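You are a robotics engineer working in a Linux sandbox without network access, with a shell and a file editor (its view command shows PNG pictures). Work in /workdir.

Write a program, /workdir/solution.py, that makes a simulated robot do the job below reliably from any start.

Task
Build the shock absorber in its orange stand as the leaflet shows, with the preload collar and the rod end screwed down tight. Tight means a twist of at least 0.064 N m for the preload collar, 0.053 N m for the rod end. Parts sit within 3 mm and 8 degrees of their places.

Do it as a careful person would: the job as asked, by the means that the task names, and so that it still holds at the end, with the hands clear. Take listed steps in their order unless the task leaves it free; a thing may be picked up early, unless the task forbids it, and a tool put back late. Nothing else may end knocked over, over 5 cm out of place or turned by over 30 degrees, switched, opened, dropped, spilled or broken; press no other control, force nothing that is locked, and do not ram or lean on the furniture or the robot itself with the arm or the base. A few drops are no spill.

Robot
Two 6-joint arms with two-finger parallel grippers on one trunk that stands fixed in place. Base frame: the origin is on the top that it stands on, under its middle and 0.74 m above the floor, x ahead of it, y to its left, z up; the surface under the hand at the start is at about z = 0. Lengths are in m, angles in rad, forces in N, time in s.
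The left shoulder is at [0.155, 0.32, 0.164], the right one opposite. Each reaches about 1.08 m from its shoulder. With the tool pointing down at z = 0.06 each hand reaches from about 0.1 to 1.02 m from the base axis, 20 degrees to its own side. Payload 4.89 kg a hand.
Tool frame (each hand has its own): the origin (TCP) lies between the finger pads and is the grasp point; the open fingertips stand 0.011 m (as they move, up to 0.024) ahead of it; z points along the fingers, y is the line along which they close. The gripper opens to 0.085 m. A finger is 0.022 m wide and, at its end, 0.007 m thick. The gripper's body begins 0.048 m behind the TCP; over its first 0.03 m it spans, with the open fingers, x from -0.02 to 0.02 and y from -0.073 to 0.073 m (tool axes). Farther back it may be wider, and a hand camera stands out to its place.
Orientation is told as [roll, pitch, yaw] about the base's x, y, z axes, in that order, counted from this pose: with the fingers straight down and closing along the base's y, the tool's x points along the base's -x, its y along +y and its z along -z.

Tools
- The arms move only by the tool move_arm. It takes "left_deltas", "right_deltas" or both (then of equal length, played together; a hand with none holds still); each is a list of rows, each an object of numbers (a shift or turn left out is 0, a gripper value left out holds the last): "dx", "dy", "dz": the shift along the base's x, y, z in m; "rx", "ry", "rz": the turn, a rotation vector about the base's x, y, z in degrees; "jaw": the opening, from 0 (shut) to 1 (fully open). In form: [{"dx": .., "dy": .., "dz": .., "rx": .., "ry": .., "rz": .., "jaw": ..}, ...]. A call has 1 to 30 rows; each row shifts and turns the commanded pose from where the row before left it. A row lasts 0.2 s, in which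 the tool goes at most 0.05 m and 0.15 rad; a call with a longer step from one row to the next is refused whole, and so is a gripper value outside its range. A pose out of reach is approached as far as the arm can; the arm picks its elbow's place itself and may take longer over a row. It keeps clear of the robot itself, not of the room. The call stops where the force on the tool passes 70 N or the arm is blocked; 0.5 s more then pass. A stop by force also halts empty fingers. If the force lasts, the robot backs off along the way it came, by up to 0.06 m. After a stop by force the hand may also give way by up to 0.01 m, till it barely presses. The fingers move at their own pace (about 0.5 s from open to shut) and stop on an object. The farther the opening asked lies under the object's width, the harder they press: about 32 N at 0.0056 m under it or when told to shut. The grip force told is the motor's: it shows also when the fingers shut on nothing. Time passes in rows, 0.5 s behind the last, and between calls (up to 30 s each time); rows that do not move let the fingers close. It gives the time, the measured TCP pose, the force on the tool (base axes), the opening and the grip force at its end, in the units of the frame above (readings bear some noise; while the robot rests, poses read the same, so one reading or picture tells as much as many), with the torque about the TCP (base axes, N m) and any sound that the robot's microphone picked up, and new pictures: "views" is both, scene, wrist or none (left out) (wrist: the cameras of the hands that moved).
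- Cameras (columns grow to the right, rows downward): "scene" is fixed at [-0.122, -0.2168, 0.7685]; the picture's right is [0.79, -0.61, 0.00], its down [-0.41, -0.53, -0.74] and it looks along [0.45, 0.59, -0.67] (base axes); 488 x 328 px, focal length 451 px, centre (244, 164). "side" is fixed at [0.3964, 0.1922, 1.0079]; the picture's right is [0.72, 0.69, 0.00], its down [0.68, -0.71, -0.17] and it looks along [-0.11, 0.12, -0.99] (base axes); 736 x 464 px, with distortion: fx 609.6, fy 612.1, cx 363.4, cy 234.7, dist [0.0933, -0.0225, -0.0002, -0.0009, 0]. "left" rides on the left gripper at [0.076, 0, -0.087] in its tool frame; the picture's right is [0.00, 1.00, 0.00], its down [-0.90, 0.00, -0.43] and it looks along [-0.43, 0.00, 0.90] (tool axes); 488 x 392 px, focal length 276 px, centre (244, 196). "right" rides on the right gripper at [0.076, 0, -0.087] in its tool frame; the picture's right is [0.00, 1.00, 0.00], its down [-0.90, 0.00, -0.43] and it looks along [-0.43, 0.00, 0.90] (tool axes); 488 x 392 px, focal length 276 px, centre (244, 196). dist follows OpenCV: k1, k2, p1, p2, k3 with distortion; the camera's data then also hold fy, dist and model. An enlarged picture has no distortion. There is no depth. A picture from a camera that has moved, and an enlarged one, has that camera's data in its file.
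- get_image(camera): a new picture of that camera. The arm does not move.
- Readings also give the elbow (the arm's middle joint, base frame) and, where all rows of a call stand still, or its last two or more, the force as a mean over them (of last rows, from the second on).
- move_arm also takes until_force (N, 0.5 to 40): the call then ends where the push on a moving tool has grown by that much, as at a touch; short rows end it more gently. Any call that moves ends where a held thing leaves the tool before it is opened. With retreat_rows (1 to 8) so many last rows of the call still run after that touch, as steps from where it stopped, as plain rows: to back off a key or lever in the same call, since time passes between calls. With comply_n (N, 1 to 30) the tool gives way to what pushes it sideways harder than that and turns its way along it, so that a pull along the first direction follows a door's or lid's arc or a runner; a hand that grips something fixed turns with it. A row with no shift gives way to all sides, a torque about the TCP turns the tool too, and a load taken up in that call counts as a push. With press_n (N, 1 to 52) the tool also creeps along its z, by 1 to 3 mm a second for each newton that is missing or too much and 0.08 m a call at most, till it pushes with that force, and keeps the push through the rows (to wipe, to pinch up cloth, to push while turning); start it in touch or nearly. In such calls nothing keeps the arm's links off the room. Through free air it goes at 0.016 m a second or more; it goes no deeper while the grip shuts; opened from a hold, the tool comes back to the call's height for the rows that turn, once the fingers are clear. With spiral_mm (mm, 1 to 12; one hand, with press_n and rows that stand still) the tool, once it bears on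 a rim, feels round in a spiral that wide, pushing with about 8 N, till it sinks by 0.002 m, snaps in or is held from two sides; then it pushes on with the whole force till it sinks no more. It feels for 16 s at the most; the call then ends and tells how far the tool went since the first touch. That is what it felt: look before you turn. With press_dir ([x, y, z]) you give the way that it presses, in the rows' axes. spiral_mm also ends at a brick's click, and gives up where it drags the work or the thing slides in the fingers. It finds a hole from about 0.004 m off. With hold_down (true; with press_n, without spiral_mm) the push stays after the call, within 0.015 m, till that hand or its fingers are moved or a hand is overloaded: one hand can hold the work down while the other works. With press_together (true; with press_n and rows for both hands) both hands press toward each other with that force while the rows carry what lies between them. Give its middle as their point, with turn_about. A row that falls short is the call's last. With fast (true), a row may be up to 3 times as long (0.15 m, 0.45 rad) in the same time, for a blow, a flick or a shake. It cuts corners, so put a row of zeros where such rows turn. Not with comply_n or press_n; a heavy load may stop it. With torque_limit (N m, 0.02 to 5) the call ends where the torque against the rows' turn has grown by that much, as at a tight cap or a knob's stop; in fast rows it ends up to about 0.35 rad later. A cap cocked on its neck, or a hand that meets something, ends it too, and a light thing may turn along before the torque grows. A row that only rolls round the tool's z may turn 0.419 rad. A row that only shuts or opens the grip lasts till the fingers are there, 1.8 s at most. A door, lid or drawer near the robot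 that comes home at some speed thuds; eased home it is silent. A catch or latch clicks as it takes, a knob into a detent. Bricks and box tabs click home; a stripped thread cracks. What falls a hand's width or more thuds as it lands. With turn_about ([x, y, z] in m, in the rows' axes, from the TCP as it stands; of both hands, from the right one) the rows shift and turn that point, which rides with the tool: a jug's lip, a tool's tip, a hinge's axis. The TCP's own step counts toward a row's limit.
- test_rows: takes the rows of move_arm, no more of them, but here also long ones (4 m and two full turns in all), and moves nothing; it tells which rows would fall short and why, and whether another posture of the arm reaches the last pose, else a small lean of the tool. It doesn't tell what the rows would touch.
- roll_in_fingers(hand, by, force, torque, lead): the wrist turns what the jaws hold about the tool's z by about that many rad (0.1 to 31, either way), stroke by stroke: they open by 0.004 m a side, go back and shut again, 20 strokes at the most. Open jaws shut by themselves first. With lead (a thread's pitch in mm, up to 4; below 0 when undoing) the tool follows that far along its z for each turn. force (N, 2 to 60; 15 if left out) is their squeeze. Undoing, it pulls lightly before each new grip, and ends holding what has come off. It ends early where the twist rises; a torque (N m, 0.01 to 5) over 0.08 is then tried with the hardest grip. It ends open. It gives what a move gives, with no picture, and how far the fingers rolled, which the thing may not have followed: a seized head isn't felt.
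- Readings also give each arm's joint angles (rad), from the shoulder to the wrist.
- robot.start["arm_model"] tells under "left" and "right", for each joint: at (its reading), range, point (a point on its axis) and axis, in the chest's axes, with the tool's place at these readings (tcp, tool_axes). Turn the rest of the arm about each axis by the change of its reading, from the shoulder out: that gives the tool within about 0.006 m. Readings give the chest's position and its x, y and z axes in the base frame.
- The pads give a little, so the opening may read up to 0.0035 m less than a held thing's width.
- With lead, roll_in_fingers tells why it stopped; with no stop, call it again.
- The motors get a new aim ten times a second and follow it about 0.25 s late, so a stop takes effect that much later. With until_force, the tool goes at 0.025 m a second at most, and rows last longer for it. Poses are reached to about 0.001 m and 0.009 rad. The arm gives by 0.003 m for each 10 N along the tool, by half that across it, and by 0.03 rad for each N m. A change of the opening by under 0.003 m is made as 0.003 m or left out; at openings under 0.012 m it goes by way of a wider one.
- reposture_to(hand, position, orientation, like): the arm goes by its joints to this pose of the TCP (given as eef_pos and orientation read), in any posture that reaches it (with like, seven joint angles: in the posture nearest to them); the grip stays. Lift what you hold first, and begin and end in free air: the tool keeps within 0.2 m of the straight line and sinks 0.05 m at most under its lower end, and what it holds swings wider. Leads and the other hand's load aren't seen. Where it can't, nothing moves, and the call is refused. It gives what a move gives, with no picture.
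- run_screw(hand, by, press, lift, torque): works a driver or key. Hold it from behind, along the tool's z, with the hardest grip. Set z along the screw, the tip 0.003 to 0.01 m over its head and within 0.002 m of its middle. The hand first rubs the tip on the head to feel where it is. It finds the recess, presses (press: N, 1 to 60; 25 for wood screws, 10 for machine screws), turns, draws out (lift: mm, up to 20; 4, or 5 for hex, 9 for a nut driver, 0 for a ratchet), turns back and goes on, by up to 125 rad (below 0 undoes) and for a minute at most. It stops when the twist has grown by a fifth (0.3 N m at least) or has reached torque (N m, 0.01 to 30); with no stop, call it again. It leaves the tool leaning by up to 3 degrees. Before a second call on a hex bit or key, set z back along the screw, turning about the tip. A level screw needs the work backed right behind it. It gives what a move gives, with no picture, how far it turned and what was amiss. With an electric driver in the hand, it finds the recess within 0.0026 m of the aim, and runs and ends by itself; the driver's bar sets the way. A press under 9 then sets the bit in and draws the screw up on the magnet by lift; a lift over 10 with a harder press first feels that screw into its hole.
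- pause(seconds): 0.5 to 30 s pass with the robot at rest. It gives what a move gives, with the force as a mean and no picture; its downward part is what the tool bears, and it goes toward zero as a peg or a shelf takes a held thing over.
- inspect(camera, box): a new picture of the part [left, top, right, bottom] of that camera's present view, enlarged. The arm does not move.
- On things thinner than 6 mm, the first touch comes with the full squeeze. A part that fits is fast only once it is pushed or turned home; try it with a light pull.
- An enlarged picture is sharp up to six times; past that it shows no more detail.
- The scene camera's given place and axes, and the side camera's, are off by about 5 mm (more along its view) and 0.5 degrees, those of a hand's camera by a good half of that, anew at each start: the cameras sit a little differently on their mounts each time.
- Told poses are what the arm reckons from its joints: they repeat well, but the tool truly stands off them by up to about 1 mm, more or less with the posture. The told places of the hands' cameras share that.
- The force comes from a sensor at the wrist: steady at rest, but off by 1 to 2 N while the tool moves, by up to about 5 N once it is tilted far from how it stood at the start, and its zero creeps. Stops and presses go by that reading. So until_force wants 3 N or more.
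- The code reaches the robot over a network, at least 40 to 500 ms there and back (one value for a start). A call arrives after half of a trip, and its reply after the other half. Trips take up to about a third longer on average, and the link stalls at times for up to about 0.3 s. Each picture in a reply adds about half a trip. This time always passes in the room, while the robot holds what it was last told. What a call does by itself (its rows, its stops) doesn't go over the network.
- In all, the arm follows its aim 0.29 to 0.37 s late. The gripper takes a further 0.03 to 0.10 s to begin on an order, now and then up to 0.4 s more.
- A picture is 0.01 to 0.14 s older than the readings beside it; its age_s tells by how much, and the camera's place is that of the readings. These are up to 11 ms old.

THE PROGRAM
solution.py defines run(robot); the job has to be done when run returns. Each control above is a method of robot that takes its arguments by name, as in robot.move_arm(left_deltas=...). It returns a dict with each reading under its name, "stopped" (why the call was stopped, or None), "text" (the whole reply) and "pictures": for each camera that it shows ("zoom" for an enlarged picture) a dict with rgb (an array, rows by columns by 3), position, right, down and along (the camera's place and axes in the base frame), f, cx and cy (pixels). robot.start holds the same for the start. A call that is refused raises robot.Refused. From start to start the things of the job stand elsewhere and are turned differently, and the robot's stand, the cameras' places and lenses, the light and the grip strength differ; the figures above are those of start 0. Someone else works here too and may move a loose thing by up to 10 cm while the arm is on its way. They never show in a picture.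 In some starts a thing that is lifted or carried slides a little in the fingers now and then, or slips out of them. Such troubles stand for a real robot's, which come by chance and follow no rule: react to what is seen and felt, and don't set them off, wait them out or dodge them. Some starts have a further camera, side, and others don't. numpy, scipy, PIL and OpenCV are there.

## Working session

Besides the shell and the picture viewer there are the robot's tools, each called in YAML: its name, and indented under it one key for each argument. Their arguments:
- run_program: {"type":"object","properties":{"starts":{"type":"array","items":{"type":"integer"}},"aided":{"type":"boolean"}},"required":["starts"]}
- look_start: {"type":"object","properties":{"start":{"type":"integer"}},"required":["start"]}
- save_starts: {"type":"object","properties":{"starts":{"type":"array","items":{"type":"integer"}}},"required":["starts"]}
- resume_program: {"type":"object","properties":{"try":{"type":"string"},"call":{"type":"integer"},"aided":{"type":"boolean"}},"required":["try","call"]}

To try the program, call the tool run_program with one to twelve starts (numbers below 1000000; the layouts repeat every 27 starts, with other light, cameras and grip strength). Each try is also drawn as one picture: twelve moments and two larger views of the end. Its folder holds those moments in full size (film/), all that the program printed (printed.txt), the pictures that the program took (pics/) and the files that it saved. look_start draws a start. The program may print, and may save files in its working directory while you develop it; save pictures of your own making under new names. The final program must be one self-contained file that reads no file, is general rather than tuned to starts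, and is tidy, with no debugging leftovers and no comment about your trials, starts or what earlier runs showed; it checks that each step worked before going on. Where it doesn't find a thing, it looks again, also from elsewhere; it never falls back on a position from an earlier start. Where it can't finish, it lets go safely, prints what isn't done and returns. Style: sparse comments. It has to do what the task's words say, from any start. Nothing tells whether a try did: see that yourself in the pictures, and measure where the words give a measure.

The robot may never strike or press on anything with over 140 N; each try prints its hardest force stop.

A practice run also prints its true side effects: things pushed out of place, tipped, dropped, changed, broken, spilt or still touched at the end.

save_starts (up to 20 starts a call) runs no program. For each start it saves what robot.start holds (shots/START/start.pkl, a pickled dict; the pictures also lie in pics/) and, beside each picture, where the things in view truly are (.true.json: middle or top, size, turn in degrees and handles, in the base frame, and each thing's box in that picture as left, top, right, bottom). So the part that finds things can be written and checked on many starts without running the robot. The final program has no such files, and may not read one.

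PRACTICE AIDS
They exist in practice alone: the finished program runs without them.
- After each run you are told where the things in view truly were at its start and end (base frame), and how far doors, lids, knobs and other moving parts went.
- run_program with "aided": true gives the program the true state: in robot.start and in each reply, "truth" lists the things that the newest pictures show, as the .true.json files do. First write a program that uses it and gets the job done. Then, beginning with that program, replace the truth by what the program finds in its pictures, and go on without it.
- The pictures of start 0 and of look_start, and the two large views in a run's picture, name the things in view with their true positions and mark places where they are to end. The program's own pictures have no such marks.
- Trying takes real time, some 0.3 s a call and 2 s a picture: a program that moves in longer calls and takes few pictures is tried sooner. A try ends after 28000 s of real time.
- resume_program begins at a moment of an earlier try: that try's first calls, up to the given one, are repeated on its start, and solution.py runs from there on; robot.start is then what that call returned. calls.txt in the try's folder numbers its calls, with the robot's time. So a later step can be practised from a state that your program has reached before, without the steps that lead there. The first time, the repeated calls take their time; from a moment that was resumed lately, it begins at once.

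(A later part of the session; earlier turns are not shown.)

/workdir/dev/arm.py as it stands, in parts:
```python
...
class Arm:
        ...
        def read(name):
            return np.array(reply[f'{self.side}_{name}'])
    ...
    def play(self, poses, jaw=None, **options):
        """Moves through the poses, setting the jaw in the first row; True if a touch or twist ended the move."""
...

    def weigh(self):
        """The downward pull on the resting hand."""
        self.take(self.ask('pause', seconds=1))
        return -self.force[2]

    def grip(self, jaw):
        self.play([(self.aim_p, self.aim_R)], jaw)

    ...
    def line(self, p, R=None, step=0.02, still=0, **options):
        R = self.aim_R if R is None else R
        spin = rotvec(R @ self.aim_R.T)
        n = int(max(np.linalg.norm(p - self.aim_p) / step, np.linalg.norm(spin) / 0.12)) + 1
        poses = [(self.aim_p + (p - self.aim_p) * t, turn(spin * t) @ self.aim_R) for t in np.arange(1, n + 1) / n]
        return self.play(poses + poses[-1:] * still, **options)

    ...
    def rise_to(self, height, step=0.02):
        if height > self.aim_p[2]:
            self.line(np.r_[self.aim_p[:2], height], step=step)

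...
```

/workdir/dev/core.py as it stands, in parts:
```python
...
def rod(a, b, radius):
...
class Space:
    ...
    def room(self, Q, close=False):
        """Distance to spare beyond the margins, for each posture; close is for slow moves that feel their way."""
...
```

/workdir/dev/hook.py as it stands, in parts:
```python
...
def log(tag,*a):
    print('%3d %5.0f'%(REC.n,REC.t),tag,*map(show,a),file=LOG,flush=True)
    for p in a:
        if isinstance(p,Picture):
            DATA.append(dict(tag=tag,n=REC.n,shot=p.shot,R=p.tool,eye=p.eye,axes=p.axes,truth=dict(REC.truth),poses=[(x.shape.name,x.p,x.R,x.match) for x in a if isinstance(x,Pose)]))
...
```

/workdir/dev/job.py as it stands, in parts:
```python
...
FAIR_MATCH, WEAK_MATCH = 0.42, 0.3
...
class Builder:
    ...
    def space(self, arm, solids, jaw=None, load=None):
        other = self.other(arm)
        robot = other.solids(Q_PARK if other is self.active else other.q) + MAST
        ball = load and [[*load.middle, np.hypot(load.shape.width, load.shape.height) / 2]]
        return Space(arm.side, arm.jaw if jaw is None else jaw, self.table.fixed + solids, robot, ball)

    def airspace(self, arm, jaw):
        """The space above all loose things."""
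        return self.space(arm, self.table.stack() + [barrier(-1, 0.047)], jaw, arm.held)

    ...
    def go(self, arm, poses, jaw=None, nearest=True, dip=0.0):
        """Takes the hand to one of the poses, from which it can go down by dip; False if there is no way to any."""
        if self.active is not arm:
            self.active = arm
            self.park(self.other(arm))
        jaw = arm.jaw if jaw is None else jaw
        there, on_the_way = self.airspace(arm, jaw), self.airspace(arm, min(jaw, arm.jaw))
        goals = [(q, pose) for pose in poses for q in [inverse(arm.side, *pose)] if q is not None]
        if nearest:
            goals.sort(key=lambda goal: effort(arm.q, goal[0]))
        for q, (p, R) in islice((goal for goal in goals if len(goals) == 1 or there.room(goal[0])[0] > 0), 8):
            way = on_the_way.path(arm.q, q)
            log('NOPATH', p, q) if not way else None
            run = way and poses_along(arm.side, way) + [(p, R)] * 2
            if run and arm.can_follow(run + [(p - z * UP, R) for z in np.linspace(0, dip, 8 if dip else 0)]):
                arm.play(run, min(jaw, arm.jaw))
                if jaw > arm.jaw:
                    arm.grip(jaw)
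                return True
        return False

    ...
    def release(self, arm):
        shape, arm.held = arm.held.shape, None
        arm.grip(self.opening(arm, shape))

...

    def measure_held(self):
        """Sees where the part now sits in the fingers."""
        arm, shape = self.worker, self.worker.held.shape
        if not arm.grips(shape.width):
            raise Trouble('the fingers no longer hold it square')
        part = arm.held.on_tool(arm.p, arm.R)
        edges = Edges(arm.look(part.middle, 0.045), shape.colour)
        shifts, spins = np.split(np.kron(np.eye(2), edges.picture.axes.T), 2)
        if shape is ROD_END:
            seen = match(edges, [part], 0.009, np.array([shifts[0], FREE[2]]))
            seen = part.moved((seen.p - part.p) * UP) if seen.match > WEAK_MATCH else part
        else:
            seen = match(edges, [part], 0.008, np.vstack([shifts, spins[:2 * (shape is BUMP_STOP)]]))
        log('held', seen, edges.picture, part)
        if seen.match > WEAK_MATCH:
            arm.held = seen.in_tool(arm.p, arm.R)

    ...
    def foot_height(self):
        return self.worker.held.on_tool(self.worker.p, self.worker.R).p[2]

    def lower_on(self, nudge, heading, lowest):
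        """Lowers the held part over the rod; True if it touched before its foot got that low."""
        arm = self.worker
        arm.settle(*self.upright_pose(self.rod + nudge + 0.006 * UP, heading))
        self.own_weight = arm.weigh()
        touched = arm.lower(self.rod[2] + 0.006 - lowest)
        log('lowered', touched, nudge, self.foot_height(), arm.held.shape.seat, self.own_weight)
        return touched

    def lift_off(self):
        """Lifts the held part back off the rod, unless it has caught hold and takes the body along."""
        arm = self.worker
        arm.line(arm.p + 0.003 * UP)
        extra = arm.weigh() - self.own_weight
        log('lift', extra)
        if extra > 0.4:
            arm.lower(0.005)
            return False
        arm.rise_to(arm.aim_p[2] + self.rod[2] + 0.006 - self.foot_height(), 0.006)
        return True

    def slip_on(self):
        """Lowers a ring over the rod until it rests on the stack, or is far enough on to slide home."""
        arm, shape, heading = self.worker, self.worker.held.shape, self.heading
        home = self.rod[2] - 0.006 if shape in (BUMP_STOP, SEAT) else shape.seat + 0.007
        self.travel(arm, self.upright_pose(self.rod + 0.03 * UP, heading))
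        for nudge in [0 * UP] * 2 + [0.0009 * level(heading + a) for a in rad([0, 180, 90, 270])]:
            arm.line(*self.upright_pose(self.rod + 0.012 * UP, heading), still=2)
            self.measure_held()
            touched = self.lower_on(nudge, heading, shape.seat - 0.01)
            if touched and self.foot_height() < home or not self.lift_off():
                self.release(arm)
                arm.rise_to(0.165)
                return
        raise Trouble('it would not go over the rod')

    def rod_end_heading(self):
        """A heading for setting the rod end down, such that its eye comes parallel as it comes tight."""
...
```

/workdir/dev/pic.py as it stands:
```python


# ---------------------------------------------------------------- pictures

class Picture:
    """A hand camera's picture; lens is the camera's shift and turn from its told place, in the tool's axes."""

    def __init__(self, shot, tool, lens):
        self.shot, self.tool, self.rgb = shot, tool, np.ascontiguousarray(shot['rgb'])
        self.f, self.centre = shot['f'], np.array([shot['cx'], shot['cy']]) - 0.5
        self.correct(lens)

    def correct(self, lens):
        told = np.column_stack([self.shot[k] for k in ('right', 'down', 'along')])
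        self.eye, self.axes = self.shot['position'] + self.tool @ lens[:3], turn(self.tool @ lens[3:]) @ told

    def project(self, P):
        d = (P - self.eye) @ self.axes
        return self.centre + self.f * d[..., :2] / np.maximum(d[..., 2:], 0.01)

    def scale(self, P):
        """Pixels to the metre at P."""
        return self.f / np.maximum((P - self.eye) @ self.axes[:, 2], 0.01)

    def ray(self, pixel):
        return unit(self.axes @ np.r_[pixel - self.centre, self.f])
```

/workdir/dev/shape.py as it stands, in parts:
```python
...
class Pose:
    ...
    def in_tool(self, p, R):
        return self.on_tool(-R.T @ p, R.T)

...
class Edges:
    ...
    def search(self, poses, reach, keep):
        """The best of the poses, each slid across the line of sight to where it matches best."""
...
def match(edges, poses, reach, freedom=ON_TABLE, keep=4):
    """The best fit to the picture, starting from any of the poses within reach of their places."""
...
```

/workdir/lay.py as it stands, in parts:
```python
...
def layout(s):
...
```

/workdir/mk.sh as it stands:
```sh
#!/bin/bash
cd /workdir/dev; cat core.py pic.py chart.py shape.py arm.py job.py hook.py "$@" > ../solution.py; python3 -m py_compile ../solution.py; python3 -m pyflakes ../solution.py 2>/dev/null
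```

```bash
cd /workdir && cp solution.py old/sol_035.py && grep -v identify runs/035_start5/log.txt | grep -n "" | sed -n '/peer <rod end/,$p' | cut -c1-190 | head -50; echo; grep -v identify runs/035_start13/log.txt | sed -n '/peer <rod end/,$p' | cut -c1-170 | head -24
```

```text
92:339   596 peer <rod end [290.4 541.5   4.8] ax [-0.04 -1.   -0.08] m 0.10 err [141.4 476.5  -0.2] tilt 95> True 
93:343   603 peer <rod end [148.2  65.4   4.8] ax [ 0.18  0.98 -0.08] m 0.68 err [-0.8  0.4 -0.2] tilt 95> True 
94:345   606 grasp right True [259.8576  53.    ] (0, 0) None
95:346   606 hover <rod end [148.1  65.6   4.8] ax [ 0.17  0.98 -0.08] m 0.80 err [-0.9  0.6 -0.2] tilt 95> 
96:351   614 grip 0.0116 30.1 [ 0.0002 -0.0002 -0.0001]
97:354   621 rod end heading 0.41000000000000014 327.68835718037
98:356   623 held <rod end [249.2 370.5 156.7] ax [-0. -0.  1.] m 0.80 err [-0.8  0.5  0.7] tilt 1>  <rod end [249.2 370.5 156.5] ax [-0. -0.  1.] m 0.80 err [-0.8  0.5  0.5] tilt 1>
99:360   629 lowered True [0.0021 0.0034 0.    ] 0.13570137707018015 0.1318 2.0
100:361   629 held <rod end [252.7 373.5 149.3] ax [-0. -0.  1.] m 0.80 err [-0.3  0.5  0.3] tilt 1>  <rod end [252.7 373.5 149.4] ax [-0. -0.  1.] m 0.80 err [-0.3  0.5  0.4] tilt 1>
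101:361   629 foot 0.13561033633366165 0.13561033633366165
102:363   632 lift 0.6000000000000001
103:366   636 SOUND ['heard: thud']
104:370   640 stack <rod end [249.4 368.3 152. ] ax [0. 0. 1.] m 0.12 err [-88.6  10.3 147. ] tilt 95>  0.006598695510699776
105:374   645 peer <rod end [160.2  47.1   4.8] ax [-0.99 -0.09 -0.08] m 0.06 err [-177.8 -310.9   -0.2] tilt 95> True 
106:378   650 peer <rod end [471.5 268.6   4.8] ax [-0.1   0.99 -0.08] m 0.22 err [133.5 -89.4  -0.2] tilt 95> True 
107:382   654 peer <rod end [462.  437.8   4.8] ax [ 0.03  1.   -0.08] m 0.22 err [124.   79.8  -0.2] tilt 95> True 
108:386   658 peer <rod end [338.3 358.2   4.8] ax [ 0.67  0.73 -0.08] m 0.54 err [ 0.3  0.2 -0.2] tilt 95> True 
109:388   660 STOP stopped in row 5 (right hand): the force on the tool passed its limit at 70 N (the readings are from after the stop); the commanded pose is now the me
110:388   660 TROUBLE the right arm was stopped: stopped in row 5 (right hand): the force on the tool passed its limit at 70 N (the readings are from after the stop); the commanded pose is n
111:395   668 peer <rod end [225.5 378.8  10.8] ax [-0.09 -0.99 -0.08] m 0.28 err [-112.5   20.8    5.8] tilt 95> False 
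112:399   671 peer <rod end [337.6 358.    4.8] ax [ 0.67  0.74 -0.08] m 0.55 err [-0.4  0.  -0.2] tilt 95> True 
113:401   678 grasp right True [47.9475  0.    ] (0, 0) 0.0
114:402   678 hover <rod end [338.3 357.6   4.8] ax [ 0.67  0.74 -0.08] m 0.70 err [ 0.3 -0.4 -0.2] tilt 95> 
115:407   685 grip 0.0124 29.8 [ 0.0004 -0.0002  0.0002]
116:411   696 set down [0.3341 0.2997 0.    ] [-160.    0.] [-0.9378 -0.3369 -0.0837] 0.0007092260185278705
117:420   707 peer <rod end [331.8 299.4   4.8] ax [-0.94 -0.32 -0.08] m 0.66 err [-0.2  0.4 -0.2] tilt 95> True 
118:423   717 grasp right True [18.8547 53.    ] (0, 0) None
119:424   717 hover <rod end [331.8 299.8   4.8] ax [-0.94 -0.33 -0.08] m 0.77 err [-0.2  0.8 -0.2] tilt 95> 
120:429   725 grip 0.0116 29.5 [-0.0002  0.0002  0.0003]
121:432   733 rod end heading 0.41000000000000014 327.68835718037
122:434   734 held <rod end [246.8 370.2 154.6] ax [-0. -0.  1.] m 0.77 err [-1.2  0.2  0.6] tilt 0>  <rod end [246.8 370.2 154.5] ax [-0. -0.  1.] m 0.77 err [-1.2  0.2  0.5] tilt 0>
123:438   741 lowered True [0.0021 0.0034 0.    ] 0.13556312687861813 0.1318 2.6
124:439   741 held <rod end [251.4 374.6 149.2] ax [-0. -0.  1.] m 0.77 err [-0.6  0.6  0.2] tilt 0>  <rod end [251.4 374.6 149.2] ax [-0. -0.  1.] m 0.77 err [-0.6  0.6  0.2] tilt 0>
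125:439   741 foot 0.1355623673485348 0.1355623673485348
126:441   743 lift -0.6000000000000001
127:446   750 lowered True [0. 0. 0.] 0.13206264129300024 0.1318 2.7
128:447   750 held <rod end [249.5 370.3 145.9] ax [-0. -0.  1.] m 0.77 err [-0.5  0.3  0.9] tilt 0>  <rod end [249.5 370.3 145.7] ax [-0. -0.  1.] m 0.77 err [-0.5  0.3  0.7] tilt 0>
129:447   750 foot 0.1322406209981248 0.1355623673485348
130:453   758 stack <rod end [249.5 370.1 145.5] ax [0. 0. 1.] m 0.73 err [-0.5  0.1  0.5] tilt 0>  8.189472548297827e-06
131:461   774 rod end 0.42 0.01
132:465   782 rod end 0.92 0.0
133:469   789 rod end 1.42 0.01
134:473   797 rod end 1.92 0.01
135:477   804 rod end 2.42 0.0
136:481   812 rod end 2.92 0.01
137:485   820 rod end 3.42 0.0
138:489   827 rod end 3.92 0.0
139:493   834 rod end 4.42 0.01
140:497   842 rod end 4.92 0.0
141:501   850 rod end 5.42 0.02

288   624 peer <rod end [182.  227.3   4.8] ax [-0.05  1.   -0.08] m 0.21 err [-57.  -34.7  -5.2] tilt 90> True 
292   629 peer <rod end [237.7 263.    8.3] ax [ 0.38 -0.92  0.08] m 0.63 err [-1.3  1.  -1.7] tilt 90> False 
294   635 grasp right True [-67.3067  25.    ] (-0.006, 0) 25.0
295   635 hover <rod end [239.4 262.2   8.3] ax [ 0.34 -0.94  0.08] m 0.70 err [ 0.4  0.2 -1.7] tilt 90> 
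300   645 grip 0.012 41.7 [ 0.0002 -0.0001  0.    ]
303   651 set down [0.2308 0.3289 0.    ] [-140.   25.] [-0.7672 -0.6356  0.0864] 0.0
312   665 peer <rod end [229.3 327.3   4.8] ax [-0.74 -0.67 -0.08] m 0.50 err [-0.7  0.3 -0.2] tilt 95> True 
314   673 grasp right True [42.2388 47.    ] (0, 0) None
315   673 hover <rod end [229.2 327.4   4.8] ax [-0.73 -0.68 -0.08] m 0.72 err [-0.8  0.4 -0.2] tilt 95> 
320   682 grip 0.0099 42.3 [ 0.0006 -0.0001  0.0004]
321   684 STOP stopped in row 4 (right hand): the held thing left the tool; the commanded pose is now the measured one
321   684 TROUBLE it slipped out of the fingers
327   691 peer <rod end [247.1 321.8   4.8] ax [ 1.    0.05 -0.08] m 0.18 err [68.1 50.8 -0.2] tilt 95> True 
331   696 peer <rod end [178.6 271.3   4.8] ax [-0.56 -0.82 -0.08] m 0.53 err [-0.4  0.3 -0.2] tilt 95> True 
333   702 grasp right True [-124.4803   12.    ] (0, 0) 12.000000000000002
334   702 hover <rod end [178.8 271.1   4.8] ax [-0.56 -0.82 -0.08] m 0.62 err [-0.2  0.1 -0.2] tilt 95> 
339   711 grip 0.012 41.6 [-0.0004 -0.0004  0.0003]
342   717 set down [0.1399 0.2206 0.    ] [-180.   12.] [-0.9965 -0.0013 -0.0833] 2.514569183064211e-05
351   730 peer <rod end [140.1 220.5   4.8] ax [-1.   -0.02 -0.08] m 0.54 err [ 0.1  0.5 -0.2] tilt 95> True 
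353   738 grasp right True [ 1.2797 53.    ] (0, 0) None
354   738 hover <rod end [139.9 220.3   4.8] ax [-1.    0.   -0.08] m 0.69 err [-0.1  0.3 -0.2] tilt 95> 
359   748 grip 0.0099 42.1 [-0.0005  0.0001  0.0009]
362   756 rod end heading 0.41000000000000014 327.82786937777223
364   757 held <rod end [249.2 220.1 157.2] ax [0. 0. 1.] m 0.69 err [ 0.2 -0.9 -0.8] tilt 7>  <rod end [249.2 220.1 156.7] ax [0. 0. 1.] m 0.69 err [ 0.2 -0.9 -1.3] tilt
```

```bash
cd /workdir && grep -hE " lift " runs/03[35]*/log.txt | awk '{printf "%.1f ", $4}'; echo; grep -hE " foot " runs/03[35]*/log.txt | awk '{printf "%.1f/%.1f  ", $4*1000, $5*1000}'; echo; sed -n '383,392p' runs/035_start5/calls.txt | cut -c1-700; ls runs/035_start5 runs/035_start5/pics | head -30; grep -n leaflet runs/035_start5/log.txt; python3 -c "
from lay import *
print(layout(5).get('leaflet'))"
```

```text
0.2 0.2 0.4 -0.3 0.0 0.3 1.0 -0.4 0.6 0.3 0.2 0.6 -0.6 
134.4/134.4  132.6/134.4  133.9/133.9  130.4/133.9  135.4/135.4  135.6/135.6  133.1/135.6  134.8/134.8  134.9/134.8  134.1/134.1  130.6/134.1  136.2/136.2  136.1/136.1  132.9/136.1  135.9/135.9  132.4/135.9  135.6/135.6  135.6/135.6  132.2/135.6  
383 655.2 s test_rows
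384 657.7 s move_arm
385 657.9 s get_image
386 658.3 s inspect
387 658.8 s test_rows
388 660.3 s move_arm
389 661.4 s move_arm
390 663.1 s move_arm
391 663.4 s test_rows
392 666.3 s move_arm
runs/035_start5:
calls.txt
data.pkl
film
film.png
log.txt
pics
printed.txt
solution.py

runs/035_start5/pics:
000_left.json
000_left.png
000_right.json
000_right.png
000_scene.json
000_scene.png
000_side.json
000_side.png
005_right.json
005_right.png
006_zoom.json
006_zoom.png
009_right.json
009_right.png
013_right.json
013_right.png
016_right.json
016_right.png
020_right.json
3: 17    21 leaflet (array([0.4682, 0.2465, 0.    ]), array([0.4682, 0.6825, 0.    ]))
None
```

```bash
cd /workdir && cat > solution.py <<'E'
def run(robot):
    print(robot.start['text'][:900])
    for c in ('scene','right'): robot.get_image(camera=c)
E
grep -B3 -A4 -E " lift (0\.[4-9]|1\.)" runs/035*/log.txt | grep -E "lift|SOUND|stack" | cut -c1-150; python3 - <<'E'
import json
for n in ('385','386'):
    import glob
    for f in glob.glob(f'/workdir/runs/035_start5/pics/{n}*.json'): print(f,open(f).read()[:400].replace('\n','').replace('  ',''))
E
```

```text
runs/035_start1/log.txt:319   683 lift 0.40000000000000013
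runs/035_start1/log.txt-322   688 SOUND ['heard: thud']
runs/035_start1/log.txt-326   693 stack <rod end [250.1 273.  143.2] ax [0. 0. 1.] m 0.19 err [-39.9 106.  138.2] tilt 95>  -0.0022489323037606646
runs/035_start13/log.txt:379   780 lift 0.9999999999999999
runs/035_start13/log.txt-386   790 stack <rod end [249.4 220.3 144.5] ax [0. 0. 1.] m 0.73 err [-0.6  0.3 -0.5] tilt 0>  -0.000981788229564906
runs/035_start17/log.txt:355   568 lift 0.6000000000000001
runs/035_start17/log.txt-358   572 SOUND ['heard: thud']
runs/035_start17/log.txt-362   576 stack <rod end [250.7 317.4 143.6] ax [0. 0. 1.] m 0.08 err [-125.3  261.4  138.6] tilt 95>  -0.0018808615867229317
runs/035_start5/log.txt:363   632 lift 0.6000000000000001
runs/035_start5/log.txt-366   636 SOUND ['heard: thud']
runs/035_start5/log.txt-370   640 stack <rod end [249.4 368.3 152. ] ax [0. 0. 1.] m 0.12 err [-88.6  10.3 147. ] tilt 95>  0.006598695510699776
/workdir/runs/035_start5/pics/385_zoom.json {"position": [0.3502, 0.4226, 0.2189], "right": [0.4046, -0.7123, -0.5734], "down": [-0.7686, -0.6047, 0.2088], "along": [-0.4955, 0.3563, -0.7922], "f": 1088.1, "cx": 251.5, "cy": 445.1, "age_s": 0.032}
```

resume_program:
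  try: "035_start5"
  call: 388

```text
start 5: the program ran to its end; ended at 661 s after 2 calls; force stops 1, the hardest at 70 N; side effects: shock body is still touched; picture: runs/036_start5/film.png
truly, at the start (base frame, m): short spring middle [0.437, 0.194, 0.009], turned -42.0 degrees; spring coupler middle [0.189, 0.322, 0.007], turned 16.0 degrees; bump stop middle [0.21, 0.363, 0.007], turned -67.0 degrees; long spring middle [0.237, 0.447, 0.023], turned -147.0 degrees; spring seat middle [0.274, 0.545, 0.006], turned 47.0 degrees; preload collar middle [0.254, 0.306, 0.006], turned -152.0 degrees; rod end middle [0.149, 0.065, 0.005], turned 171.0 degrees; gearbox cover middle [0.325, -0.078, 0.016], turned -87.0 degrees; peg stand middle [0.31, 0.18, 0.009], turned -90.0 degrees; skate bearing middle [0.226, -0.038, 0.017], turned -90.0 degrees; shock body middle [0.25, 0.37, 0.075], turned -90.0 degrees; skate bearing middle [0.226, -0.08, 0.017], turned -90.0 degrees; skate bearing middle [0.184, -0.038, 0.017], turned -90.0 degrees; skate bearing middle [0.226, -0.122, 0.017], turned -90.0 degrees; skate bearing middle [0.184, -0.08, 0.017], turned -90.0 degrees; bearing rack middle [0.205, -0.08, 0.009], turned -90.0 degrees
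truly, at the end (base frame, m): short spring middle [0.248, 0.37, 0.059], turned 156.0 degrees; spring coupler middle [0.248, 0.37, 0.071], turned 53.0 degrees; bump stop middle [0.247, 0.37, 0.099], turned -84.0 degrees; long spring middle [0.247, 0.37, 0.096], turned -163.0 degrees; spring seat middle [0.246, 0.37, 0.122], turned -34.0 degrees; preload collar middle [0.249, 0.37, 0.047], turned -142.0 degrees; rod end middle [0.338, 0.358, 0.005], turned 138.0 degrees; shock body middle [0.248, 0.37, 0.075], turned -90.0 degrees; peg stand middle [0.31, 0.18, 0.009], turned -90.0 degrees; leaflet middle [0.564, 0.465, 0.133], turned -90.0 degrees; skate bearing middle [0.226, -0.038, 0.017], turned -90.0 degrees; skate bearing middle [0.184, -0.038, 0.017], turned -90.0 degrees
t: 660.3
left_eef_pos: [-0.0735, 0.2578, 0.4881]
left_orientation: [-0.002, 0.0, -1.567]
left_contact_force: [-0.7, 0.2, -0.3]
left_moment: [-0.05, -0.1, 0.0]
left_grip_width: 0.0853
left_grasp_force: 0.2
left_joint angles: [1.567, -0.651, 0.0, 1.6, 0.951, 1.569, 0.002]
left_elbow: [0.053, 0.677, 0.5021]
right_eef_pos: [0.2599, 0.3734, 0.1585]
right_orientation: [-0.274, -0.077, 1.281]
right_contact_force: [0.9, -0.2, 5.8]
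right_moment: [-0.02, 0.11, 0.05]
right_grip_width: 0.0404
right_grasp_force: 0.1
right_joint angles: [1.239, 0.817, 0.0, 0.942, 1.847, 1.841, -0.044]
right_elbow: [0.154, -0.125, 0.4552]
right joints allow a turn about the tool's z of: [2.967, -2.967]
chest position: [0.0005, -0.0001, 0.1641]
chest axes: [[1.0, -0.0005, -0.0001], [0.0005, 1.0, 0.0001], [0.0001, -0.0001, 1.0]]
stops so far: 1, the hardest at 70 N
stopped in row 5 (right hand): the force on the tool pas
```

```bash
cd /workdir && for s in 13 1; do grep -v identify runs/035_start$s/log.txt | sed -n '/rod end heading/,$p' | grep -E "held|lowered|foot|lift|stack|grip" | cut -c1-105 | head -22; echo; done
```

```text
364   757 held <rod end [249.2 220.1 157.2] ax [0. 0. 1.] m 0.69 err [ 0.2 -0.9 -0.8] tilt 7>  <rod end [
368   765 lowered True [0.0021 0.0034 0.    ] 0.1344529312075989 0.1318 -2.0
369   765 held <rod end [251.3 224.1 148.5] ax [0. 0. 1.] m 0.69 err [ 0.3 -0.9 -0.5] tilt 7>  <rod end [
369   765 foot 0.13481716844007877 0.13481716844007877
371   769 lift 0.30000000000000004
376   777 lowered True [0. 0. 0.] 0.13531716844007877 0.1318 -1.9
377   777 held <rod end [249.6 220.  148.6] ax [0. 0. 1.] m 0.69 err [ 0.6 -1.  -0.4] tilt 6>  <rod end [
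377   777 foot 0.13491681619357762 0.13481716844007877
379   780 lift 0.9999999999999999
386   790 stack <rod end [249.4 220.3 144.5] ax [0. 0. 1.] m 0.73 err [-0.6  0.3 -0.5] tilt 0>  -0.000981
447   926 stack <rod end [249.4 220.4 140.9] ax [0. 0. 1.] m 0.70 err [-0.6  0.4 -0.1] tilt 0>  -0.004549

312   671 held <rod end [249.7 270.8 157.5] ax [-0.  0.  1.] m 0.70 err [-0.3  0.8  0.5] tilt 1>  <rod en
316   679 lowered True [0.0021 0.0034 0.    ] 0.13553832402720634 0.1318 0.7
317   679 held <rod end [251.9 273.6 149.1] ax [0.   0.01 1.  ] m 0.70 err [-0.1  0.6  0.1] tilt 1>  <rod
317   679 foot 0.13540261409348003 0.13540261409348003
319   683 lift 0.40000000000000013
326   693 stack <rod end [250.1 273.  143.2] ax [0. 0. 1.] m 0.19 err [-39.9 106.  138.2] tilt 95>  -0.00
368   772 grip 0.0115 19.3 [-0.0001  0.0002 -0.0006]
374   786 held <rod end [249.4 271.2 157.1] ax [-0. -0.  1.] m 0.73 err [-0.6  0.2  1.1] tilt 0>  <rod en
378   794 lowered True [0.0021 0.0034 0.    ] 0.13569851227151153 0.1318 1.2
379   794 held <rod end [252.6 274.7 149.2] ax [-0. -0.  1.] m 0.73 err [-0.4  0.7  0.2] tilt 1>  <rod en
379   794 foot 0.13558118638734815 0.13558118638734815
381   799 lift -0.29999999999999993
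386   808 lowered True [0. 0. 0.] 0.13328118638734815 0.1318 0.7
387   808 held <rod end [249.6 270.6 146.7] ax [-0. -0.  1.] m 0.73 err [-0.4  0.6 -0.3] tilt 1>  <rod en
387   808 foot 0.13305181104265584 0.13558118638734815
393   818 stack <rod end [249.1 270.7 145.8] ax [0. 0. 1.] m 0.65 err [-0.9  0.7  0.8] tilt 0>  0.0003183
454   960 stack <rod end [249.6 270.  141.2] ax [0. 0. 1.] m 0.67 err [-0.4  0.   0.2] tilt 0>  -0.004272
```

```bash
cd /workdir && python3 - <<'E'
s=open('dev/job.py').read()
def rep(a,b):
    global s
    assert s.count(a)==1,a
    s=s.replace(a,b)
rep('''        there, on_the_way = self.airspace(arm, jaw), self.airspace(arm, min(jaw, arm.jaw))
''','''        on_the_way = self.airspace(arm, min(jaw, arm.jaw))
        there = [self.airspace(arm, opening) for opening in np.linspace(min(jaw, 0.02), jaw, 3)]
''')
rep('''        for q, (p, R) in islice((goal for goal in goals if len(goals) == 1 or there.room(goal[0])[0] > 0), 8):
''','''        free = (goal for goal in goals if len(goals) == 1 or all(space.room(goal[0])[0] > 0 for space in there))
        for q, (p, R) in islice(free, 8):
''')
rep('''                arm.play(run, min(jaw, arm.jaw))
                if jaw > arm.jaw:
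''','''                if jaw < arm.jaw:
                    arm.grip(jaw)
                arm.play(run)
                if jaw > arm.jaw:
''')
rep('''    def measure_held(self):
        """Sees where the part now sits in the fingers."""''','''    def measure_held(self, least=0.0):
        """Sees where the part now sits in the fingers, heeding only a shift of at least so much."""''')
rep('''        if seen.match > WEAK_MATCH:
            arm.held = seen.in_tool(arm.p, arm.R)''','''        if seen.match > WEAK_MATCH and np.linalg.norm(seen.p - part.p) >= least:
            arm.held = seen.in_tool(arm.p, arm.R)''')
rep('''        self.own_weight = arm.weigh()
''','')
rep(", arm.held.shape.seat, self.own_weight)",", arm.held.shape.seat)")
s=s[:s.index("    def lift_off(self):")]+'''    def lift_off(self):
        arm = self.worker
        arm.rise_to(arm.aim_p[2] + self.rod[2] + 0.006 - self.foot_height(), 0.006)

'''+s[s.index("    def slip_on(self):"):]
rep('''            touched = self.lower_on(nudge, heading, shape.seat - 0.01)
            if touched and self.foot_height() < home or not self.lift_off():
                self.release(arm)
                arm.rise_to(0.165)
                return
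''','''            if self.lower_on(nudge, heading, shape.seat - 0.01) and self.foot_height() < home:
                self.release(arm)
                arm.rise_to(0.165)
                return
            self.lift_off()
''')
rep('''            self.measure_held()
            if rim is None and touched:
                rim = np.clip(self.foot_height(), self.rod[2] - 0.0015, self.rod[2] + 0.0015)
            log('foot', self.foot_height(), rim)
            if touched and self.foot_height() < rim - 0.0018 or not self.lift_off():
                self.release(arm)
                arm.line(arm.aim_p - 0.05 * arm.aim_R[:, 2])
                return
''','''            self.measure_held(0.0012)
            if rim is None and touched:
                rim = np.clip(self.foot_height(), self.rod[2] - 0.0003, self.rod[2] + 0.002)
            log('foot', self.foot_height(), rim)
            if touched and self.foot_height() < rim - 0.0016:
                self.release(arm)
                arm.line(arm.aim_p - 0.05 * arm.aim_R[:, 2])
                return
            self.lift_off()
''')
open('dev/job.py','w').write(s)
s=open('dev/arm.py').read()
s=s[:s.index("    def weigh(self):")]+s[s.index("    def grip(self, jaw):"):]
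open('dev/arm.py','w').write(s)
E
./mk.sh; cat > rs.py <<'E'
import sys,glob,re
for r in sorted(glob.glob('/workdir/runs/'+sys.argv[1]+'*/log.txt')):
    L=open(r).read().splitlines(); f=lambda t:[l for l in L if re.match(r'\s*\d+\s+\d+ '+t,l)]
    num=lambda l,i:l.split()[i]
    print(r.split('/')[-2],'oracle',len(f('ORACLE')),'nopath',len(f('NOPATH')),'setdown',len(f('set down')),'thud',len(f('SOUND')),'askew',len(f('askew')),'lowered',len(f('lowered')),
      'foot',' '.join('%.1f'%(1000*float(num(l,3))) for l in f('foot')),'| stack',' '.join(re.search(r' m (\S+)',l).group(1)[1:]+'/%.1f'%(1000*float(l.split()[-1])) for l in f('stack')),'| collar',f('collar')[-1].split()[3] if f('collar') else None,'twist',f('rod end \d')[-1].split()[4:] if f('rod end \d') else None)
E
```

```text
(no output)
```

run_program:
  starts: [2,3,6,7,8,9,10,11]
  aided: true

```text
start 2: the program ran to its end; ended at 653 s after 380 calls; force stops 0; side effects: none; picture: runs/037_start2/film.png
truly, at the start (base frame, m): short spring middle [0.412, -0.295, 0.009], turned -180.0 degrees; spring coupler middle [0.21, -0.1, 0.007], turned 160.0 degrees; bump stop middle [0.243, -0.208, 0.007], turned 27.0 degrees; long spring middle [0.261, 0.084, 0.023], turned 160.0 degrees; spring seat middle [0.094, -0.065, 0.006], turned 105.0 degrees; preload collar middle [0.358, -0.157, 0.006], turned -23.0 degrees; rod end middle [0.306, -0.282, 0.005], turned -32.0 degrees; leaflet middle [0.595, -0.08, 0.133], turned -98.0 degrees; gearbox cover middle [0.375, -0.578, 0.016], turned -87.0 degrees; skate bearing middle [0.276, -0.58, 0.017], turned -90.0 degrees; skate bearing middle [0.276, -0.538, 0.017], turned -90.0 degrees; skate bearing middle [0.276, -0.622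, 0.017], turned -90.0 degrees; shock body middle [0.3, -0.13, 0.075], turned -90.0 degrees; bearing rack middle [0.255, -0.58, 0.009], turned -90.0 degrees; leaflet middle [0.619, -0.82, 0.133], turned -90.0 degrees; peg stand middle [0.36, -0.32, 0.009], turned -90.0 degrees
truly, at the end (base frame, m): short spring middle [0.299, -0.13, 0.058], turned 78.0 degrees; spring coupler middle [0.3, -0.13, 0.07], turned -153.0 degrees; bump stop middle [0.3, -0.13, 0.099], turned 15.0 degrees; long spring middle [0.3, -0.13, 0.096], turned 139.0 degrees; spring seat middle [0.3, -0.13, 0.121], turned 123.0 degrees; preload collar middle [0.3, -0.13, 0.046], turned -56.0 degrees; rod end middle [0.3, -0.13, 0.141], turned -89.0 degrees
The shock absorber is built.
calls 380 t 653.3 cpu 20

start 3: the program ran to its end; ended at 854 s after 510 calls; force stops 3, the hardest at 563 N; side effects: pressed on the robot itself with the arm or base; picture: runs/037_start3/film.png
truly, at the start (base frame, m): short spring middle [0.374, 0.23, 0.009], turned -121.0 degrees; spring coupler middle [0.452, 0.263, 0.007], turned 108.0 degrees; bump stop middle [0.271, 0.219, 0.007], turned 48.0 degrees; long spring middle [0.186, 0.126, 0.023], turned -132.0 degrees; spring seat middle [0.415, 0.083, 0.006], turned 102.0 degrees; preload collar middle [0.297, 0.474, 0.006], turned -66.0 degrees; rod end middle [0.256, 0.35, 0.005], turned 48.0 degrees; peg stand middle [0.36, 0.08, 0.009], turned -90.0 degrees; shock body middle [0.3, 0.27, 0.075], turned -90.0 degrees; gearbox cover middle [0.375, -0.178, 0.016], turned -87.0 degrees; skate bearing middle [0.276, -0.138, 0.017], turned -90.0 degrees
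truly, at the end (base frame, m): short spring middle [0.3, 0.27, 0.058], turned -172.0 degrees; spring coupler middle [0.3, 0.27, 0.07], turned 107.0 degrees; bump stop middle [0.3, 0.27, 0.099], turned 97.0 degrees; long spring middle [0.301, 0.27, 0.096], turned 145.0 degrees; spring seat middle [0.3, 0.27, 0.121], turned 51.0 degrees; preload collar middle [0.3, 0.27, 0.046], turned -73.0 degrees; rod end middle [0.3, 0.27, 0.141], turned -89.0 degrees
long spring: it is no longer where it was seen
rod end: the right arm was stopped: stopped in row 1 (right hand): the force on the tool passed its limit at 563 N (the readings are from after the stop); the commanded pose is now the measured one
rod end: the right arm was stopped: stopped in row 1 (left hand): the arm was blocked (arm near the other arm); the commanded pose is now the measured one
rod end: the right arm was stopped: stopped in row 1 (right hand): the force on the tool passed its limit at 70 N (the readings are from after the stop); the commanded pose is now the measured one
rod end: the right arm was stopped: out of reach
rod end: the right arm was stopped: stopped in row 6 (right hand): the force on the tool passed its limit at 216 N (the readings are from after the stop); the commanded pose is now the measured one
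rod end: the right arm was stopped: stopped in row 2 (left hand): the arm was blocked (arm near the other arm); the commanded pose is now the measured one
rod end: move_arm was refused: row 1 steps farther than a row can; nothing moved
rod end: move_arm was refused: row 1 steps farther than a row can; nothing moved
rod end: move_arm was refused: row 1 steps farther than a row can; nothing moved
rod end: move_arm was refused: row 1 steps farther than a row can; nothing moved
rod end: it did not come tight
The shock absorber is built.
calls 510 t 854.1 cpu 26

start 6: the program ran to its end; ended at 666 s after 507 calls; force stops 0; side effects: none; picture: runs/037_start6/film.png
truly, at the start (base frame, m): short spring middle [0.061, 0.169, 0.009], turned 35.0 degrees; spring coupler middle [0.259, 0.463, 0.007], turned 87.0 degrees; bump stop middle [0.161, 0.077, 0.007], turned 71.0 degrees; long spring middle [0.197, 0.552, 0.023], turned 142.0 degrees; spring seat middle [0.17, 0.262, 0.006], turned 119.0 degrees; preload collar middle [0.255, 0.206, 0.006], turned -15.0 degrees; rod end middle [0.185, 0.388, 0.005], turned 34.0 degrees; leaflet middle [0.509, 0.389, 0.133], turned -89.0 degrees; peg stand middle [0.31, 0.13, 0.009], turned -90.0 degrees; shock body middle [0.25, 0.32, 0.075], turned -90.0 degrees; gearbox cover middle [0.325, -0.128, 0.016], turned -87.0 degrees; skate bearing middle [0.226, -0.088, 0.017], turned -90.0 degrees; skate bearing middle [0.226, -0.13, 0.017], turned -90.0 degrees
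truly, at the end (base frame, m): short spring middle [0.25, 0.32, 0.058], turned -61.0 degrees; spring coupler middle [0.25, 0.32, 0.07], turned 93.0 degrees; bump stop middle [0.25, 0.32, 0.099], turned -3.0 degrees; long spring middle [0.25, 0.32, 0.096], turned 137.0 degrees; spring seat middle [0.25, 0.32, 0.122], turned 115.0 degrees; preload collar middle [0.25, 0.32, 0.047], turned -38.0 degrees; rod end middle [0.185, 0.388, 0.005], turned 34.0 degrees
rod end: the fingers cannot get round it
rod end: the fingers cannot get round it
rod end: the fingers cannot get round it
rod end: the fingers cannot get round it
rod end: the fingers cannot get round it
rod end: the fingers cannot get round it
rod end: the fingers cannot get round it
rod end: the fingers cannot get round it
rod end: the fingers cannot get round it
rod end: the fingers cannot get round it
rod end: the fingers cannot get round it
rod end: the fingers cannot get round it
rod end: the fingers cannot get round it
rod end: the fingers cannot get round it
rod end: the fingers cannot get round it
rod end: the fingers cannot get round it
rod end: the fingers cannot get round it
rod end: the fingers cannot get round it
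rod end: the fingers cannot get round it
rod end: the fingers cannot get round it
rod end: the fingers cannot get round it
rod end: the fingers cannot get round it
rod end: the fingers cannot get round it
rod end: the fingers cannot get round it
Not done, gave up on the rod end. Still to fit: rod end.
calls 507 t 665.6 cpu 64

start 7: the program ran to its end; ended at 708 s after 376 calls; force stops 0; side effects: none; picture: runs/037_start7/film.png
truly, at the start (base frame, m): short spring middle [0.358, 0.087, 0.009], turned -164.0 degrees; spring coupler middle [0.177, 0.311, 0.007], turned -123.0 degrees; bump stop middle [0.215, -0.095, 0.007], turned 143.0 degrees; long spring middle [0.263, 0.315, 0.023], turned -133.0 degrees; spring seat middle [0.315, -0.059, 0.006], turned -30.0 degrees; preload collar middle [0.268, -0.005, 0.006], turned -16.0 degrees; rod end middle [0.387, 0.165, 0.005], turned 155.0 degrees; leaflet middle [0.569, 0.371, 0.133], turned -90.0 degrees; shock body middle [0.3, 0.22, 0.075], turned -90.0 degrees; gearbox cover middle [0.375, -0.228, 0.016], turned -87.0 degrees; leaflet middle [0.619, -0.47, 0.133], turned -90.0 degrees; skate bearing middle [0.276, -0.188, 0.017], turned -90.0 degrees; skate bearing middle [0.276, -0.23, 0.017], turned -90.0 degrees; peg stand middle [0.36, 0.03, 0.009], turned -90.0 degrees; skate bearing middle [0.276, -0.272, 0.017], turned -90.0 degrees; skate bearing middle [0.234, -0.188, 0.017], turned -90.0 degrees
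truly, at the end (base frame, m): short spring middle [0.3, 0.22, 0.058], turned 128.0 degrees; spring coupler middle [0.3, 0.22, 0.07], turned -143.0 degrees; bump stop middle [0.3, 0.22, 0.099], turned 99.0 degrees; long spring middle [0.3, 0.22, 0.096], turned -164.0 degrees; spring seat middle [0.3, 0.22, 0.121], turned -92.0 degrees; preload collar middle [0.3, 0.22, 0.046], turned -84.0 degrees; rod end middle [0.3, 0.22, 0.141], turned -90.0 degrees
The shock absorber is built.
calls 376 t 707.4 cpu 19

start 8: the program ran to its end; ended at 736 s after 455 calls; force stops 0; side effects: none; picture: runs/037_start8/film.png
truly, at the start (base frame, m): short spring middle [0.348, 0.215, 0.009], turned -26.0 degrees; spring coupler middle [0.234, 0.498, 0.007], turned 132.0 degrees; bump stop middle [0.347, 0.435, 0.007], turned 113.0 degrees; long spring middle [0.158, 0.342, 0.023], turned 94.0 degrees; spring seat middle [0.303, 0.392, 0.006], turned -163.0 degrees; preload collar middle [0.129, 0.177, 0.006], turned 64.0 degrees; rod end middle [0.411, 0.236, 0.005], turned 179.0 degrees; leaflet middle [0.56, 0.359, 0.133], turned -86.0 degrees; peg stand middle [0.31, 0.13, 0.009], turned -90.0 degrees; shock body middle [0.25, 0.32, 0.075], turned -90.0 degrees; gearbox cover middle [0.325, -0.128, 0.016], turned -87.0 degrees; skate bearing middle [0.226, -0.088, 0.017], turned -90.0 degrees; skate bearing middle [0.226, -0.13, 0.017], turned -90.0 degrees
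truly, at the end (base frame, m): short spring middle [0.249, 0.32, 0.058], turned -80.0 degrees; spring coupler middle [0.25, 0.32, 0.07], turned 137.0 degrees; bump stop middle [0.25, 0.32, 0.099], turned 127.0 degrees; long spring middle [0.25, 0.32, 0.096], turned 100.0 degrees; spring seat middle [0.25, 0.32, 0.121], turned -171.0 degrees; preload collar middle [0.25, 0.32, 0.046], turned -13.0 degrees; rod end middle [0.25, 0.32, 0.141], turned 90.0 degrees
The shock absorber is built.
calls 455 t 735.5 cpu 21

start 9: the program ran to its end; ended at 818 s after 474 calls; force stops 0; side effects: none; picture: runs/037_start9/film.png
truly, at the start (base frame, m): short spring middle [0.279, -0.045, 0.009], turned 43.0 degrees; spring coupler middle [0.241, 0.072, 0.007], turned 107.0 degrees; bump stop middle [0.27, 0.409, 0.007], turned 66.0 degrees; long spring middle [0.24, 0.327, 0.023], turned -89.0 degrees; spring seat middle [0.419, -0.001, 0.006], turned -136.0 degrees; preload collar middle [0.245, 0.142, 0.006], turned 125.0 degrees; rod end middle [0.146, 0.211, 0.005], turned -39.0 degrees; peg stand middle [0.31, 0.03, 0.009], turned -90.0 degrees; shock body middle [0.25, 0.22, 0.075], turned -90.0 degrees; leaflet middle [0.459, 0.379, 0.133], turned -97.0 degrees; gearbox cover middle [0.325, -0.228, 0.016], turned -87.0 degrees; skate bearing middle [0.226, -0.188, 0.017], turned -90.0 degrees; skate bearing middle [0.184, -0.188, 0.017], turned -90.0 degrees
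truly, at the end (base frame, m): short spring middle [0.25, 0.22, 0.058], turned -58.0 degrees; spring coupler middle [0.25, 0.22, 0.07], turned 58.0 degrees; bump stop middle [0.25, 0.22, 0.099], turned 102.0 degrees; long spring middle [0.249, 0.22, 0.096], turned -177.0 degrees; spring seat middle [0.25, 0.22, 0.121], turned 23.0 degrees; preload collar middle [0.25, 0.22, 0.046], turned 88.0 degrees; rod end middle [0.25, 0.22, 0.141], turned 91.0 degrees
The shock absorber is built.
calls 474 t 818.2 cpu 22

start 10: the program ran to its end; ended at 641 s after 364 calls; force stops 0; side effects: none; picture: runs/037_start10/film.png
truly, at the start (base frame, m): short spring middle [0.149, 0.066, 0.009], turned -27.0 degrees; spring coupler middle [0.413, 0.206, 0.007], turned 133.0 degrees; bump stop middle [0.385, 0.102, 0.007], turned -18.0 degrees; long spring middle [0.32, 0.253, 0.023], turned 123.0 degrees; spring seat middle [0.17, 0.148, 0.006], turned -174.0 degrees; preload collar middle [0.246, 0.198, 0.006], turned -141.0 degrees; rod end middle [0.177, 0.265, 0.005], turned 15.0 degrees; shock body middle [0.3, 0.17, 0.075], turned -90.0 degrees; peg stand middle [0.36, -0.02, 0.009], turned -90.0 degrees; leaflet middle [0.613, 0.253, 0.133], turned -85.0 degrees
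truly, at the end (base frame, m): short spring middle [0.3, 0.17, 0.058], turned -68.0 degrees; spring coupler middle [0.3, 0.17, 0.07], turned 73.0 degrees; bump stop middle [0.3, 0.17, 0.099], turned -8.0 degrees; long spring middle [0.3, 0.17, 0.096], turned 162.0 degrees; spring seat middle [0.3, 0.17, 0.121], turned 177.0 degrees; preload collar middle [0.3, 0.17, 0.046], turned 122.0 degrees; rod end middle [0.3, 0.17, 0.141], turned -90.0 degrees
The shock absorber is built.
calls 364 t 640.8 cpu 18

start 11: the program ran to its end; ended at 716 s after 406 calls; force stops 3, the hardest at 503 N; side effects: pressed on the robot itself with the arm or base; picture: runs/037_start11/film.png
truly, at the start (base frame, m): short spring middle [0.227, 0.273, 0.009], turned -97.0 degrees; spring coupler middle [0.26, 0.135, 0.007], turned -51.0 degrees; long spring middle [0.415, 0.341, 0.023], turned 126.0 degrees; spring seat middle [0.262, 0.35, 0.006], turned -73.0 degrees; preload collar middle [0.441, 0.239, 0.006], turned -164.0 degrees; rod end middle [0.151, 0.196, 0.005], turned 10.0 degrees; peg stand middle [0.36, 0.08, 0.009], turned -90.0 degrees; gearbox cover middle [0.375, -0.178, 0.016], turned -87.0 degrees; shock body middle [0.3, 0.27, 0.075], turned -90.0 degrees; skate bearing middle [0.276, -0.138, 0.017], turned -90.0 degrees; skate bearing middle [0.276, -0.18, 0.017], turned -90.0 degrees; skate bearing middle [0.234, -0.138, 0.017], turned -90.0 degrees; bearing rack middle [0.255, -0.18, 0.009], turned -90.0 degrees; leaflet middle [0.615, 0.379, 0.133], turned -93.0 degrees; skate bearing middle [0.234, -0.18, 0.017], turned -90.0 degrees; skate bearing middle [0.234, -0.222, 0.017], turned -90.0 degrees
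truly, at the end (base frame, m): short spring middle [0.3, 0.27, 0.058], turned 37.0 degrees; spring coupler middle [0.3, 0.27, 0.07], turned -119.0 degrees; bump stop middle [0.3, 0.27, 0.099], turned -69.0 degrees; long spring middle [0.3, 0.27, 0.096], turned 127.0 degrees; spring seat middle [0.3, 0.27, 0.121], turned -132.0 degrees; preload collar middle [0.3, 0.27, 0.046], turned -166.0 degrees; rod end middle [0.3, 0.27, 0.141], turned -90.0 degrees
preload collar: the fingers did not close on it
rod end: the right arm was stopped: stopped in row 1 (right hand): the force on the tool passed its limit at 503 N (the readings are from after the stop); the commanded pose is now the measured one
rod end: the right arm was stopped: stopped in row 1 (right hand): the force on the tool passed its limit at 272 N (the readings are from after the stop); the commanded pose is now the measured one
rod end: the right arm was stopped: stopped in row 1 (right hand): the force on the tool passed its limit at 157 N (the readings are from after the stop) (hand on the other arm); the commanded pose is now the measured one
rod end: the right arm was stopped: stopped in row 1 (right hand): the arm was blocked (hand on the other arm); the commanded pose is now the measured one
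The shock absorber is built.
calls 406 t 715.5 cpu 20
```

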